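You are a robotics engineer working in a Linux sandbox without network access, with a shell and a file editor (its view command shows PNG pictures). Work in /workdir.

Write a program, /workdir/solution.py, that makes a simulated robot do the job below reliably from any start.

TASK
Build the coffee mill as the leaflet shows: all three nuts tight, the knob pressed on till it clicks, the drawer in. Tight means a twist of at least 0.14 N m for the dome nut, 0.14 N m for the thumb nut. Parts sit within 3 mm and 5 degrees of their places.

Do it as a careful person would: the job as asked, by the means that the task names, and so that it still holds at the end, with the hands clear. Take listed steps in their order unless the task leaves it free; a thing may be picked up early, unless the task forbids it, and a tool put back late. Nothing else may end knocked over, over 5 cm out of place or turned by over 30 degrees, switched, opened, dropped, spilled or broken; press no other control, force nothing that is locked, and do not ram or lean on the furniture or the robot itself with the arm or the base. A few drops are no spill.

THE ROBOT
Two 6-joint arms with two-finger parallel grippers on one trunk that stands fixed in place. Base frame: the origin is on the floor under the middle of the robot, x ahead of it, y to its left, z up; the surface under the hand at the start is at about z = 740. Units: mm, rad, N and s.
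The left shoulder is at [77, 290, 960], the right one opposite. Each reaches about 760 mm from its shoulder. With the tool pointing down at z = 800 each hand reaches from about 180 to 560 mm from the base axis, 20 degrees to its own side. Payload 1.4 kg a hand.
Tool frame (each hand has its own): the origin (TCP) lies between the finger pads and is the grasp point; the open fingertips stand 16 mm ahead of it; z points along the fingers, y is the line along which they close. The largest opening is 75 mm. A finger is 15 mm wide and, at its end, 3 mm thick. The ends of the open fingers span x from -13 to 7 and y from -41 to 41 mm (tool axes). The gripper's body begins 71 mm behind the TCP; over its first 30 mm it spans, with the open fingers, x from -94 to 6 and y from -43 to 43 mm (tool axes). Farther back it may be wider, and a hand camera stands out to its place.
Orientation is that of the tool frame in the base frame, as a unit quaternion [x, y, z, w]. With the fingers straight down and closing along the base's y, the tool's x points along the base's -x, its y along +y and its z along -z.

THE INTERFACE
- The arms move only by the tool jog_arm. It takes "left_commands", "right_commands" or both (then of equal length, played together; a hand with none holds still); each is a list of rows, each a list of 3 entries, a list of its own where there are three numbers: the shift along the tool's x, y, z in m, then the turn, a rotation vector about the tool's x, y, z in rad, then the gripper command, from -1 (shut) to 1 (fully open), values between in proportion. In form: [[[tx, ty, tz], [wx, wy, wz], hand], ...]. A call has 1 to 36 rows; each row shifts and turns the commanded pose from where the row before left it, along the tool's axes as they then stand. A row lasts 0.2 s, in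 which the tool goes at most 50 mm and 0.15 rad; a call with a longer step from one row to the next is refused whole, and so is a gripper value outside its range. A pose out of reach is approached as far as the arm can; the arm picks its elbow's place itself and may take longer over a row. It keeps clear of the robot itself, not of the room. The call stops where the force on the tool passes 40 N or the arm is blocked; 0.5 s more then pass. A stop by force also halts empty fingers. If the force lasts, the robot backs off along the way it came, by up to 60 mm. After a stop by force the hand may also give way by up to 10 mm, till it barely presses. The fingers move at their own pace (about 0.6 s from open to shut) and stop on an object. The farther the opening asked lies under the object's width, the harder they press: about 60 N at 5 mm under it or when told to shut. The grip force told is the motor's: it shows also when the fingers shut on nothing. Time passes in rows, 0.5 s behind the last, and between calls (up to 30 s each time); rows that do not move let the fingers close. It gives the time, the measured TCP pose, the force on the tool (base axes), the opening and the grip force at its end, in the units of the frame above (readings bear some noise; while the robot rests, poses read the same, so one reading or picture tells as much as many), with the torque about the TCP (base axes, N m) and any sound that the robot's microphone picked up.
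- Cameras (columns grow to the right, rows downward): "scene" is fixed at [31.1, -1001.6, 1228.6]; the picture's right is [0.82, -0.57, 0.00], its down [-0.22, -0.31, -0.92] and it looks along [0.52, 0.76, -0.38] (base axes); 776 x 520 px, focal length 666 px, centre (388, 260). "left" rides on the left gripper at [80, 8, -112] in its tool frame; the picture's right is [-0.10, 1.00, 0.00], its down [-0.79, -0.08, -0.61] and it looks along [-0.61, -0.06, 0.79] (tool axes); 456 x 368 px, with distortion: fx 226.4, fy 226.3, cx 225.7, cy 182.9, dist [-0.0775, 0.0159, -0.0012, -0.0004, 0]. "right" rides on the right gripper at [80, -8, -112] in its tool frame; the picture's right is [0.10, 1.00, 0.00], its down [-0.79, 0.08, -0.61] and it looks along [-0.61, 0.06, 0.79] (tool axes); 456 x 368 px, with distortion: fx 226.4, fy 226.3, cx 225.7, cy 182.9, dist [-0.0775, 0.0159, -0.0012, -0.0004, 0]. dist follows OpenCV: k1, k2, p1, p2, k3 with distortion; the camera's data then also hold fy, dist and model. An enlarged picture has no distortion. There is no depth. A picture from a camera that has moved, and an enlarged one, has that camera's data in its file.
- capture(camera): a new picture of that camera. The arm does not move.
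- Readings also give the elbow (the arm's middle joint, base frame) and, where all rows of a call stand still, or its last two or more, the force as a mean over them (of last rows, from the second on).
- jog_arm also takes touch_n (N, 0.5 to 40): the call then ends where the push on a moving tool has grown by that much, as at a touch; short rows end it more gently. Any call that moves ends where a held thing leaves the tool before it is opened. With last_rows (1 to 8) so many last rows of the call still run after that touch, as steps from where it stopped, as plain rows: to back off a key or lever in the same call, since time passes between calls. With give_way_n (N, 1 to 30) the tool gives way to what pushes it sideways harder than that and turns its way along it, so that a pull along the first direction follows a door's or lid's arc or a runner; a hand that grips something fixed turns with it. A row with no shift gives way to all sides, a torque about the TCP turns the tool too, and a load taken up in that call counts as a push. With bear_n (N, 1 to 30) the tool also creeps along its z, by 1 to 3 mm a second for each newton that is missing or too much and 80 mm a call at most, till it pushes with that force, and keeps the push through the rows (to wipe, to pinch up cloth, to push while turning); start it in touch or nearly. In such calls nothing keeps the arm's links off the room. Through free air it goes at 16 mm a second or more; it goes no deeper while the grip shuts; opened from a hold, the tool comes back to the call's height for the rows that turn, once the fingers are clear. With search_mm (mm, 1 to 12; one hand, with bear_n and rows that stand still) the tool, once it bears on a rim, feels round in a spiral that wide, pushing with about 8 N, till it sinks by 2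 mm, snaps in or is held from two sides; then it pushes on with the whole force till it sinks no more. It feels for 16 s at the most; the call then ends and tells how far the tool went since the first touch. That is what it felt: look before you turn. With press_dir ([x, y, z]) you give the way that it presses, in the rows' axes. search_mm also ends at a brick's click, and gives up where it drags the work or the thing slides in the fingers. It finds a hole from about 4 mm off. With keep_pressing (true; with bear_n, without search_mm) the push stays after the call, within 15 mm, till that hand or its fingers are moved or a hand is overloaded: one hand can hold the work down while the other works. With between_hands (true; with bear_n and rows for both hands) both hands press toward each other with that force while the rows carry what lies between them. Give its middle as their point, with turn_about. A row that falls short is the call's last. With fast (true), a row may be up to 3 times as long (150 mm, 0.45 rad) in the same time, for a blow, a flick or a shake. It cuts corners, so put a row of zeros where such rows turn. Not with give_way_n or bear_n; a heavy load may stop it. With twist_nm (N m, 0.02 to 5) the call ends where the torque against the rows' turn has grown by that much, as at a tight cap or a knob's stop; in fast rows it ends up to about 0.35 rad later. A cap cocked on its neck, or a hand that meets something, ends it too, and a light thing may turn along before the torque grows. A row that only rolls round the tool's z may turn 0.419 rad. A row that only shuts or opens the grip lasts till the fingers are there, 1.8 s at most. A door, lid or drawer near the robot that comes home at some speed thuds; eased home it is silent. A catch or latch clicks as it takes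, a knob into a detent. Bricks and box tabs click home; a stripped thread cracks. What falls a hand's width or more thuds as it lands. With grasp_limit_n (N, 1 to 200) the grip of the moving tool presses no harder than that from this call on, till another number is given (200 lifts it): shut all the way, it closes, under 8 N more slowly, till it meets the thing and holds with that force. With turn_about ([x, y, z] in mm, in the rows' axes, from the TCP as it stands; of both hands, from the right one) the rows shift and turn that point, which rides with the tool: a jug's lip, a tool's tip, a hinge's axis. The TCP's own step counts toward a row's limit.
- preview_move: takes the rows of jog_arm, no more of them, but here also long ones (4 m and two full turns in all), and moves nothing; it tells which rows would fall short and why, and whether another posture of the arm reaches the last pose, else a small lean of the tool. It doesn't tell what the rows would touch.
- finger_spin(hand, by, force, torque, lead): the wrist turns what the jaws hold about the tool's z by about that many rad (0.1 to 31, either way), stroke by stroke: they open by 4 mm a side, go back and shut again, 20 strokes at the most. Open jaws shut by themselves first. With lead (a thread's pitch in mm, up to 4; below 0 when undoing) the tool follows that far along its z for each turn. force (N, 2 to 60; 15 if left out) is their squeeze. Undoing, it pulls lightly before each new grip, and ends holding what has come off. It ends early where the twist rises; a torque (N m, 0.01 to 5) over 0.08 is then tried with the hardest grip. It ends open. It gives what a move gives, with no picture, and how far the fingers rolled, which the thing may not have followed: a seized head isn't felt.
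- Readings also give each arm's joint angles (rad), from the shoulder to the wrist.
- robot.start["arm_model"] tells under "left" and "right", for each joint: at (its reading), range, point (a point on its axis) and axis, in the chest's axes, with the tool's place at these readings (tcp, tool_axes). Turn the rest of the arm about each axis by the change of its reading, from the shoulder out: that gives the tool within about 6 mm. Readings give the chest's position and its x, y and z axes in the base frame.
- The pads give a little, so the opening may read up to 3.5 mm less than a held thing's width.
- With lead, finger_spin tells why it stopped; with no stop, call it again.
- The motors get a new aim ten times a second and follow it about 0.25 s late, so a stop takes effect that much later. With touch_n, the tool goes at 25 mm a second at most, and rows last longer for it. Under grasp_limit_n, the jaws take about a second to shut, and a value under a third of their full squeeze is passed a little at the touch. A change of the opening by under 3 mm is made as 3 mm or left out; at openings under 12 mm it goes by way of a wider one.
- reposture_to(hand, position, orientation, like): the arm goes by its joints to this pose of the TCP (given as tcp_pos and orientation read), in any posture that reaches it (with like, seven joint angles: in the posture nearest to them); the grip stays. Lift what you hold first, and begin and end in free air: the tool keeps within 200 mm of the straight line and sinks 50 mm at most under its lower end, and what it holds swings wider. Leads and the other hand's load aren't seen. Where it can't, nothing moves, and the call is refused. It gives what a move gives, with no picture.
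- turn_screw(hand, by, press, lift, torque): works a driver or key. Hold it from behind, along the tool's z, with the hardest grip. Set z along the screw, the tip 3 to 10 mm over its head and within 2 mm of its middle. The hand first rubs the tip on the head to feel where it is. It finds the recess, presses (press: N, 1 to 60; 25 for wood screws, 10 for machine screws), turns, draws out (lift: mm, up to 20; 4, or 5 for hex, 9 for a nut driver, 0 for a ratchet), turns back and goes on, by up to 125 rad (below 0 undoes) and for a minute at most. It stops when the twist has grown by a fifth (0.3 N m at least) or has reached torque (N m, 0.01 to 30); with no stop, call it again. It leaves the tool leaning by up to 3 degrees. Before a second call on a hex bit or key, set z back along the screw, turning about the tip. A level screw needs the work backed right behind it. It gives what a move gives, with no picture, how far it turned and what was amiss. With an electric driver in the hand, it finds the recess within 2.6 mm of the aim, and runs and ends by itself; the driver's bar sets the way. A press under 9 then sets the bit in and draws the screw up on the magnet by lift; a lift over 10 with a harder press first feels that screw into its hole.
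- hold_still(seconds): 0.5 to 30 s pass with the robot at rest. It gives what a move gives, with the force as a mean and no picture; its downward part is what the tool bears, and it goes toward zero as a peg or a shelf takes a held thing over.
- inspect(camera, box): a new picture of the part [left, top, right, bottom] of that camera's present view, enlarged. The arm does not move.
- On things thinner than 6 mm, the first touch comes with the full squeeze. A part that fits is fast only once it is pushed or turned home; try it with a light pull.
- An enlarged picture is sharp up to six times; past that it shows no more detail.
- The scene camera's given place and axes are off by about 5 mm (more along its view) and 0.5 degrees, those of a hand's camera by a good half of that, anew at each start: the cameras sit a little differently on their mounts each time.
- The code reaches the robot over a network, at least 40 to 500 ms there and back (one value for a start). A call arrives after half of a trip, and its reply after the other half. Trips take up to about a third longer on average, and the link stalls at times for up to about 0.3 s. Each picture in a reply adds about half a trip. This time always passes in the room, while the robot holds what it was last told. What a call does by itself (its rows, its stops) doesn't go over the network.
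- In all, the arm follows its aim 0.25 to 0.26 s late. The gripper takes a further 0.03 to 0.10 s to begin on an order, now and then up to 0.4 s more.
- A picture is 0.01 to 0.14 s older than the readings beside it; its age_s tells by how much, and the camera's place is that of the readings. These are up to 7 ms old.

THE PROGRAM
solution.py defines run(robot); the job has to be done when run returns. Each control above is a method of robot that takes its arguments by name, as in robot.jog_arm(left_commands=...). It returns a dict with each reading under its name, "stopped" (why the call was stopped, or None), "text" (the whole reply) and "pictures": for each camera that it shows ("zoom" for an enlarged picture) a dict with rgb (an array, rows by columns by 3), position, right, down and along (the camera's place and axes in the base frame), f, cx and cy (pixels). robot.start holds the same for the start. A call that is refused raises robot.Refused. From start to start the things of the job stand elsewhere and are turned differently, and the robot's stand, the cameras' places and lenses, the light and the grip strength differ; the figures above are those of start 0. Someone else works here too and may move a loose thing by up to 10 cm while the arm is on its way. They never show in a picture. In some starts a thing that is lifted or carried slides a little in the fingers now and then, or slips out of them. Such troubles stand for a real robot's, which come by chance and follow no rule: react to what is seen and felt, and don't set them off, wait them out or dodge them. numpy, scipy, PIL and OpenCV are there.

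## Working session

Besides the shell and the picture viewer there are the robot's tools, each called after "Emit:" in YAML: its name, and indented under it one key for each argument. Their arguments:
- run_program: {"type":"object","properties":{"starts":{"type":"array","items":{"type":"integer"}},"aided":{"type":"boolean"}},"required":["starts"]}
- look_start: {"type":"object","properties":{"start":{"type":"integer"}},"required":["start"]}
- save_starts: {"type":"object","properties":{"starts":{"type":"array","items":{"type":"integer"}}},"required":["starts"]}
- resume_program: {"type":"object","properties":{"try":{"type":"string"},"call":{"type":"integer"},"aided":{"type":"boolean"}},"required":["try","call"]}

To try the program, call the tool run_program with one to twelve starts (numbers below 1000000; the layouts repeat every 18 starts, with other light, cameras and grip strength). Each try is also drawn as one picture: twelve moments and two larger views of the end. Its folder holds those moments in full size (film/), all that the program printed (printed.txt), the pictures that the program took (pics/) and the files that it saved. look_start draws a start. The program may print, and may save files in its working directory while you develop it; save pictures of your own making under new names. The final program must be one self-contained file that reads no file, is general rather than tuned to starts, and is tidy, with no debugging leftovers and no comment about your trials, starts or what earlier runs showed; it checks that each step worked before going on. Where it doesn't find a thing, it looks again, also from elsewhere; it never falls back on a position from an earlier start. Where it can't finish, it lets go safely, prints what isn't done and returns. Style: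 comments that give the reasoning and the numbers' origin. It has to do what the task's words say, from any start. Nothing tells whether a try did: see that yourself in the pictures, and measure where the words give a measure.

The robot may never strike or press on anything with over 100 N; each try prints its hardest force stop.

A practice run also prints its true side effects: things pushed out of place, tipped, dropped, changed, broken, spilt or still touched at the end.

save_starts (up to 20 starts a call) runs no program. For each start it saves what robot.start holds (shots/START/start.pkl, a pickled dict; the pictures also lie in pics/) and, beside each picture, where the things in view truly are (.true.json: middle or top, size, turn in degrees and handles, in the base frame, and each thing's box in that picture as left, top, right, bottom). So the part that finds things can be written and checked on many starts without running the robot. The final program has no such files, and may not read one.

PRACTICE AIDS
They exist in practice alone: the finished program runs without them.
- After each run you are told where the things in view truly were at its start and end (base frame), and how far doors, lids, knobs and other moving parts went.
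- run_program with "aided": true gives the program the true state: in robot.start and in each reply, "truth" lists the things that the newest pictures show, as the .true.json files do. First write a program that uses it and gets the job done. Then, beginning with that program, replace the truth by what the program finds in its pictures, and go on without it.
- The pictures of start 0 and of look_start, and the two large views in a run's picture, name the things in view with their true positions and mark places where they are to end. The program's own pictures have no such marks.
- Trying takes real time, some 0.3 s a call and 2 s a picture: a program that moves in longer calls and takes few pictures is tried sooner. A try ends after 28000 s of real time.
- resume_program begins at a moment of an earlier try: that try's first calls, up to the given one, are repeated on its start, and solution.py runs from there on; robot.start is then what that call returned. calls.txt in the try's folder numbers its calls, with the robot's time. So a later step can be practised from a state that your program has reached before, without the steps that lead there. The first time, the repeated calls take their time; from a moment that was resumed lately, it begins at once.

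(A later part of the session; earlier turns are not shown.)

Emit:
run_program:
  starts: [7,15,0]
  aided: true

```text
start 7: the program ran to its end; ended at 346 s after 231 calls; force stops 0; side effects: none; picture: runs/022_start7/film.png
truly, at the start (base frame, mm): mill box middle [542.0, 114.0, 792.0], turned -156.0 degrees; burr spindle middle [321.0, 416.0, 749.0], turned 124.0 degrees; ring burr middle [317.0, 269.0, 756.0], turned 11.0 degrees; mill hopper middle [566.0, 450.0, 771.0], turned 81.0 degrees; hopper lid middle [363.0, 526.0, 748.0], turned 166.0 degrees; spacer sleeve middle [488.0, 302.0, 746.0], turned 36.0 degrees; grind setting ring middle [374.0, -39.0, 744.0], turned 65.0 degrees; mill crank middle [412.0, -155.0, 752.0], turned 141.0 degrees; grounds drawer middle [569.0, -87.0, 760.0], turned -93.0 degrees; thumb nut middle [382.0, 119.0, 746.0], turned 59.0 degrees; thumb nut middle [337.0, 132.0, 746.0], turned 69.0 degrees; dome nut middle [302.0, -209.0, 749.0], turned 65.0 degrees; crank knob middle [389.0, -268.0, 753.0], turned 171.0 degrees
truly, at the end (base frame, mm): mill box middle [351.0, 91.0, 792.0], turned -170.0 degrees; mill hopper middle [566.0, 450.0, 771.0], turned 81.0 degrees; hopper lid middle [363.0, 526.0, 748.0], turned 166.0 degrees; spacer sleeve middle [488.0, 302.0, 746.0], turned 36.0 degrees; mill crank middle [412.0, -155.0, 752.0], turned 141.0 degrees; thumb nut middle [419.0, 297.0, 746.0], turned 119.0 degrees; thumb nut middle [420.0, 386.0, 746.0], turned 124.0 degrees; dome nut middle [302.0, -209.0, 749.0], turned 65.0 degrees; crank knob middle [389.0, -268.0, 753.0], turned 171.0 degrees

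start 15: the program ran to its end; ended at 233 s after 117 calls; force stops 0; side effects: none; picture: runs/022_start15/film.png
truly, at the start (base frame, mm): mill box middle [683.0, 60.0, 792.0], turned 84.0 degrees; burr spindle middle [397.0, 237.0, 749.0], turned -6.0 degrees; ring burr middle [568.0, 250.0, 756.0], turned -41.0 degrees; mill hopper middle [724.0, 357.0, 771.0], turned 18.0 degrees; hopper lid middle [534.0, 390.0, 748.0], turned 84.0 degrees; spacer sleeve middle [360.0, 145.0, 746.0], turned 9.0 degrees; grind setting ring middle [565.0, -14.0, 744.0], turned 105.0 degrees; mill crank middle [554.0, -382.0, 752.0], turned -73.0 degrees; grounds drawer middle [488.0, -198.0, 760.0], turned 103.0 degrees; thumb nut middle [417.0, 116.0, 746.0], turned -135.0 degrees; thumb nut middle [511.0, 69.0, 746.0], turned 138.0 degrees; dome nut middle [431.0, -329.0, 749.0], turned 98.0 degrees; crank knob middle [358.0, -385.0, 753.0], turned 175.0 degrees
truly, at the end (base frame, mm): mill box middle [628.0, 122.0, 799.0], turned 90.0 degrees; burr spindle middle [386.0, 483.0, 749.0], turned 119.0 degrees; ring burr middle [568.0, 250.0, 756.0], turned -41.0 degrees; mill hopper middle [724.0, 357.0, 771.0], turned 18.0 degrees; hopper lid middle [534.0, 390.0, 748.0], turned 84.0 degrees; spacer sleeve middle [416.0, 393.0, 746.0], turned 44.0 degrees; grind setting ring middle [565.0, -14.0, 744.0], turned 105.0 degrees; mill crank middle [554.0, -382.0, 752.0], turned -73.0 degrees; grounds drawer middle [488.0, -198.0, 760.0], turned 103.0 degrees; thumb nut middle [418.0, 334.0, 746.0], turned -110.0 degrees; thumb nut middle [511.0, 69.0, 746.0], turned 138.0 degrees; dome nut middle [431.0, -329.0, 749.0], turned 98.0 degrees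; crank knob middle [358.0, -385.0, 753.0], turned 175.0 degrees

start 0: the program ran to its end; ended at 352 s after 226 calls; force stops 0; side effects: none; picture: runs/022_start0/film.png
truly, at the start (base frame, mm): mill box middle [538.0, -79.0, 792.0], turned 91.0 degrees; burr spindle middle [494.0, 228.0, 749.0], turned 84.0 degrees; ring burr middle [378.0, -178.0, 756.0], turned -130.0 degrees; mill hopper middle [742.0, 231.0, 771.0], turned -108.0 degrees; hopper lid middle [589.0, 326.0, 748.0], turned -144.0 degrees; spacer sleeve middle [373.0, -48.0, 746.0], turned 115.0 degrees; grind setting ring middle [360.0, 52.0, 744.0], turned -106.0 degrees; mill crank middle [493.0, -565.0, 752.0], turned -64.0 degrees; grounds drawer middle [481.0, -337.0, 760.0], turned -61.0 degrees; thumb nut middle [490.0, 122.0, 746.0], turned 54.0 degrees; thumb nut middle [660.0, -145.0, 746.0], turned -100.0 degrees; dome nut middle [629.0, -285.0, 749.0], turned -88.0 degrees; crank knob middle [323.0, -331.0, 753.0], turned -163.0 degrees
truly, at the end (base frame, mm): mill box middle [420.0, 229.0, 792.0], turned -146.0 degrees; burr spindle middle [420.0, 228.0, 858.0], turned 7.0 degrees; ring burr middle [421.0, 228.0, 824.0], turned -86.0 degrees; mill hopper middle [742.0, 231.0, 771.0], turned -108.0 degrees; hopper lid middle [589.0, 326.0, 748.0], turned -144.0 degrees; spacer sleeve middle [373.0, -48.0, 746.0], turned 115.0 degrees; grind setting ring middle [360.0, 52.0, 744.0], turned -106.0 degrees; mill crank middle [493.0, -565.0, 752.0], turned -64.0 degrees; grounds drawer middle [481.0, -337.0, 760.0], turned -61.0 degrees; thumb nut middle [490.0, 122.0, 746.0], turned 54.0 degrees; thumb nut middle [660.0, -145.0, 746.0],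 turned -100.0 degrees; dome nut middle [629.0, -285.0, 749.0], turned -88.0 degrees; crank knob middle [323.0, -331.0, 753.0], turned -163.0 degrees
```

```bash
cd /workdir && cat > dev/o.sh <<'EOF'
# o.sh RUN [lines]: the tails of a run's logs, without traceback noise
for f in /workdir/runs/$1_start*/out.txt; do echo "#### $f"; grep -v -e '^ *[~^]*$' -e 'located \[True, True\]' -e '^    ' $f | sed 's/np.float64//; s/array//g; s/  */ /g; s/File "solution.py", //' | tail -${2:-30} | cut -c1-${3:-170}; done
EOF
sh dev/o.sh 022 32
```

```text
#### /workdir/runs/022_start0/out.txt
[146 249s] stuck left [-0.31 -0.89 10.82 0.13 -0.32 -0.08] F [-0.3 1.2 -1.4] w 8.8 
[155 261s] inside left [ 0.44 -0.66 -0.57 0.18 0.17 -0.31] F [-0.2 -0.3 -1.5] w 8.8 
[158 264s] pressed left [ 0.26 -1.1 0.49 -0.29 0.1 0.09] F [ 0.5 -0.2 2. ] w 8.8 
[162 264s] refit spindle 0.56 [ 0.49 0.38 -0.51 0.38 -0.2 -0.01] at [414.83 231.44 791.12 18.65 0.24] snap 12
[162 264s] seat [-0.09 -2.37 0.62 -0.07 0.24]
[170 271s] refit spindle 0.7 [-0.83 -0.15 -0.41 0.06 0.15 0.34] at [414.38 231.05 791.19 18.97 0.18] snap 14
[170 271s] left [-0.64 -2.59 0.69 0.25 0.18] [ 1.29 2.34 51.19 165.25 0.18]
== checkpoint spindle: call 171 t=274.2 cpu=25
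[171 274s] plan ring burr 8 3 direct ((2.45), 'left', 4, ([ 373.5 , -175.4 , 740. , -54.91, 0. ]), '->', ([414.15, 233.71, 807.2 , -11.28, 0. ])) cpu 26
[175 288s] refit ring burr 0.63 [ 0.3 -0.12 0. 0. 0. -0.39] at [ 373.79 -175.53 740. -55.3 0. ] snap 16
[180 297s] shut left [-0.29 0.28 0.71 0.17 0.09 0.02] F [-0.8 1.7 0.2] w 37.0 
[181 298s] borne left [ -0.01 -0.16 -39.57 -0.09 -0.02 -0.03] F [-1.2 0.6 -1.5] w 37.0 
[182 300s] lifted left [-1.37 1.83 -8.41 0.66 0.4 -0.01] F [ 0. 0.4 -2.4] w 37.0 
[191 316s] refit box 0.47 [ 0.54 -0.22 0. 0. 0. 0.11] at [ 414.69 233.49 740. -146.17 0. ] snap 17
[195 316s] refit ring burr 0.62 [-0.34 0.04 0.75 -0.16 -0.05 0.02] at [415.77 236.3 934.37 -10.94 0.21] snap 19
[195 316s] refit spindle 0.68 [ 0. 0. 0. -0.18 -0.22 -0. ] at [414.92 230.83 791.19 19.08 0.47] snap 21
[207 334s] before left [-0.24 -0.18 0.37 0.4 0.56 0.23] F [ 0. -0.1 -2.5] w 37.0 
[210 338s] inside left [ 0.6 -0.49 -0.75 0.5 1.03 0.2 ] F [ 0.6 0. -2.3] w 37.0 
[213 341s] pressed left [-0.3 -1.53 0.02 0.04 0.22 -0.08] F [-1.4 1.1 6. ] w 37.0 
[217 341s] refit ring burr 0.71 [-0.19 0.05 -0.15 0.4 0.12 -0.04] at [414.95 231.85 808.21 -11.34 0.35] snap 23
[217 341s] seat [ 0.58 -1.56 1.01 -0.17 0.35]
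[225 349s] refit ring burr 0.63 [-0.28 0.07 -0.92 -0.52 0.04 0.17] at [415.1 231.5 807.76 -11.26 0.25] snap 25
[225 349s] left [ 0.79 -1.87 0.56 -0.09 0.25] [ 0.77 1.88 67.76 134.91 0.25]
== checkpoint burr: call 226 t=351.9 cpu=29
[226 352s] plan hopper 0 17 relay None cpu 29
Traceback (most recent call last):
millmod.Trouble: no grasp was found for the hopper
#### /workdir/runs/022_start15/out.txt
[57 122s] shut left [ 0.08 -0.36 0.45 0.12 0.22 -0.11] F [-1.2 -0.5 0.4] w 8.9 
[58 124s] borne left [ 0.17 0.03 -39.97 -0.03 -0.06 0.02] F [-0.3 -0.7 -0.1] w 8.9 
[59 126s] lifted left [ 1.33 -0.21 -1.48 -0.06 -0.3 -0.01] F [ 1.6 0.3 -2.1] w 8.9 
[64 138s] down left [-0.56 -0.74 -0.2 -0.33 -0.03 0.23] F [-1.6 -0.5 1.4] w 8.9 
[68 144s] refit spindle 0.56 [-0.07 0.01 0. -0. 0. -0.06] at [331.52 445.34 755.48 119.94 95. ] snap 2
[68 144s] plan sleeve 8 0 relay ((0.87), 'left', 0, ([363.05, 140.22, 740. , -21.01, 0. ]), '->', ([420., 390., 740., 15., 0.])) cpu 20
[71 148s] refit sleeve 0.92 [-0.36 0.17 0. 0. 0. -0.12] at [362.69 140.39 740. -21.13 0. ] snap 3
[75 157s] shut left [ 0.28 0.49 0.45 -0.07 0.11 0. ] F [-0.4 0.8 1.2] w 16.1 
[76 158s] borne left [ -0. -0.09 -40. -0. -0. -0.01] F [0.3 1.3 0.5] w 16.1 
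[77 160s] lifted left [-1.06 -0.48 -2.12 0.14 0.23 -0.09] F [ 0.4 0.8 -1.2] w 16.1 
[81 168s] down left [-0.91 -0.04 -0.31 -0.08 0.23 0.05] F [-0.6 0.1 0.6] w 16.1 
[85 174s] refit sleeve 0.72 [-0.06 -0.44 0. 0. 0. 0.38] at [419.03 389.43 740. 15.38 0. ] snap 4
[85 174s] plan thumb nut 7 0 relay ((0.87), 'left', 0, ([419.5 , 111.45, 740. , -29.53, 0. ]), '->', ([420., 330., 740., 0., 0.])) cpu 21
[88 178s] refit thumb nut 0.85 [0.18 0.4 0. 0. 0. 1.48] at [419.68 111.85 740. -28.05 0. ] snap 5
[93 188s] shut left [-0.42 0.08 0.72 0.21 -0.01 -0.07] F [-0.3 0.7 -0.5] w 18.5 
[94 189s] borne left [ 0.06 0.17 -39.92 0.02 0.01 0.03] F [-1.5 0.1 0.2] w 18.5 
[95 191s] lifted left [-1.13 0.24 -3.88 0.27 0.45 -0.02] F [ 0.3 0.1 -0.7] w 18.5 
[99 199s] down left [ 0.62 -0.15 0.38 0.02 -0.28 0.08] F [-1.2 0.1 0.4] w 18.5 
[103 204s] refit thumb nut 0.76 [-0.49 -0.24 0. 0. 0. 0.92] at [420.53 329.73 740. 0.92 0. ] snap 6
[103 204s] plan box 1 27 relay ((2.43), 'left', 9, ([685.8 , 55.95, 740. , 84.25, 0. ]), '->', ([416.88, 169.93, 740. , 90. , 0. ])) cpu 22
[106 210s] refit box 0.63 [ 0.62 -1.81 0. 0. 0. 0.06] at [686.42 54.15 740. 84.31 0. ] snap 7
[111 220s] shut left [ 0.33 0.7 0.77 0.12 -0.05 0.04] F [ 1.5 -1.3 0.9] w 52.1 
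[114 224s] borne left [ 0.17 -0.26 -39.65 -0.02 -0.07 0.02] F [ 2. -1.2 -2.2] w 52.1 stops so far: 1 | stopped in row 1 (left hand): the arm was blocked; the commanded po
[115 227s] lifted left [ -8.76 2.84 -21. 1.3 2.71 -0.27] F [-1.1 0.8 -5.7] w 52.1 stops so far: 2 | stopped in row 9 (left hand): the arm was blocked; the commanded pose 
Traceback (most recent call last):
millmod.Trouble: the left arm was stopped on its way (stopped in row 10 (left hand): the held thing left the tool; the commanded pose is now the measured one)
#### /workdir/runs/022_start7/out.txt
[171 260s] refit spindle 0.67 [-0.02 0.33 0.03 0.2 0.06 -0.01] at [351.76 93.82 791.85 130.2 0.1 ] snap 14
[171 260s] seat [-0.26 -1.71 1.35 0.04 0.1 ]
[179 267s] refit spindle 0.72 [-0.51 -0.77 -1.02 0.05 0.17 -0.09] at [351.57 93.72 791.62 130.01 0.11] snap 16
[179 267s] left [-0.21 -1.5 1.12 -0.15 0.11] [ -1.4 -0.57 51.62 -60.15 0.11]
== checkpoint spindle: call 180 t=268.9 cpu=27
[180 269s] plan ring burr 6 3 direct ((1.71), 'left', 0, ([315.57, 273.41, 740. , -3.77, 0. ]), '->', ([ 350.29, 92.92, 807.2 , -139.84, 0. ])) cpu 28
[184 282s] refit ring burr 0.82 [ 1.99 -1.14 0. 0. 0. 0.97] at [317.56 272.27 740. -2.8 0. ] snap 18
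[188 289s] shut left [-0.38 -0.32 -0.79 -0.01 -0.11 0.04] F [0.5 0.9 0. ] w 37.3 
[189 290s] borne left [ -0. 0.05 -39.91 0.04 -0. 0.04] F [ 0.7 -1. 0.7] w 37.3 
[190 292s] lifted left [ 2.13 -0.06 1.04 -0.02 -0.3 0.04] F [ 0.4 0.7 -1.4] w 37.3 
[196 304s] refit box 0.41 [-0.6 -0.03 0. 0. 0. -0.24] at [ 349.69 92.88 740. -170.08 0. ] snap 19
[200 304s] refit ring burr 0.73 [-0.24 -0.18 0.15 0.08 0.3 0.04] at [ 349.4 93.46 937.23 -138.73 0.46] snap 21
[200 304s] refit spindle 0.69 [ 0. 0. 0. 0.17 0.38 -0. ] at [350.97 93.69 791.62 129.77 0.45] snap 23
[208 317s] before left [-0.25 0.13 2.24 -0.18 0.21 -0.19] F [-0.8 -0.1 -2.6] w 37.3 
[211 320s] inside left [ 0.08 -0.02 0.03 0.38 0.6 -0.2 ] F [-0.3 0. -1.2] w 37.3 
[214 323s] pressed left [ 0.1 0.32 0.39 0.29 0.3 -0.04] F [ 1.7 -1. 4.8] w 37.3 
[218 323s] refit ring burr 0.75 [-0.12 -0.35 0.09 -0.47 0.06 0.11] at [ 350.55 93.94 808.24 -139.9 0.35] snap 25
[218 323s] seat [-1.34 -0.26 1.04 0.17 0.35]
[226 331s] refit ring burr 0.84 [-0.04 0.13 -0.78 -0.1 -0.18 -0.04] at [ 350.58 94.13 807.77 -140.02 0.25] snap 27
[226 331s] left [-1.48 -0.39 0.57 0.06 0.25] [-1.09 -1.07 67.77 30.06 0.25]
== checkpoint burr: call 227 t=332.8 cpu=31
[227 333s] plan hopper 11 15 direct ((0.99), 'left', 17, ([567.14, 452.99, 740. , -99.09, 0. ]), '->', ([ 349.69, 92.88, 828. , -125.08, 0. ])) cpu 31
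[231 346s] refit hopper 0.09 [-0.71 -1.24 0. 0. 0. -0.9 ] at [566.43 451.75 740. -99.99 0. ] snap 29
Traceback (most recent call last):
millmod.Trouble: the hopper is not where it was
```

```bash
cd /workdir; wc -l src/*.py dev/*.py; ls runs | tail -5
```

```text
   112 src/10_geometry.py
   211 src/20_camera.py
   172 src/25_shapes.py
    73 src/26_parts.py
   386 src/30_arm.py
   127 src/40_eyes.py
   156 src/50_plan.py
   273 src/60_hands.py
    16 src/68_seats.py
    43 src/70_job.py
   137 src/72_mill.py
    17 dev/anchor.py
     5 dev/build.py
    21 dev/cal.py
    21 dev/cat.py
    41 dev/common.py
    50 dev/e1.py
    25 dev/e2.py
    15 dev/e3.py
    42 dev/e4.py
    25 dev/e5.py
     1 dev/e6.py
   127 dev/e7.py
     2 dev/e8.py
    47 dev/fingers.py
    16 dev/hyper.py
    45 dev/hyper2.py
    88 dev/lib0.py
   113 dev/measure.py
  1706 dev/mill.py
    14 dev/mont.py
    27 dev/rec.py
    25 dev/rz.py
    53 dev/session.py
    14 dev/t1.py
    40 dev/tools.py
    57 dev/vis0.py
  4343 total
020_start7
021_start7
022_start0
022_start15
022_start7
```

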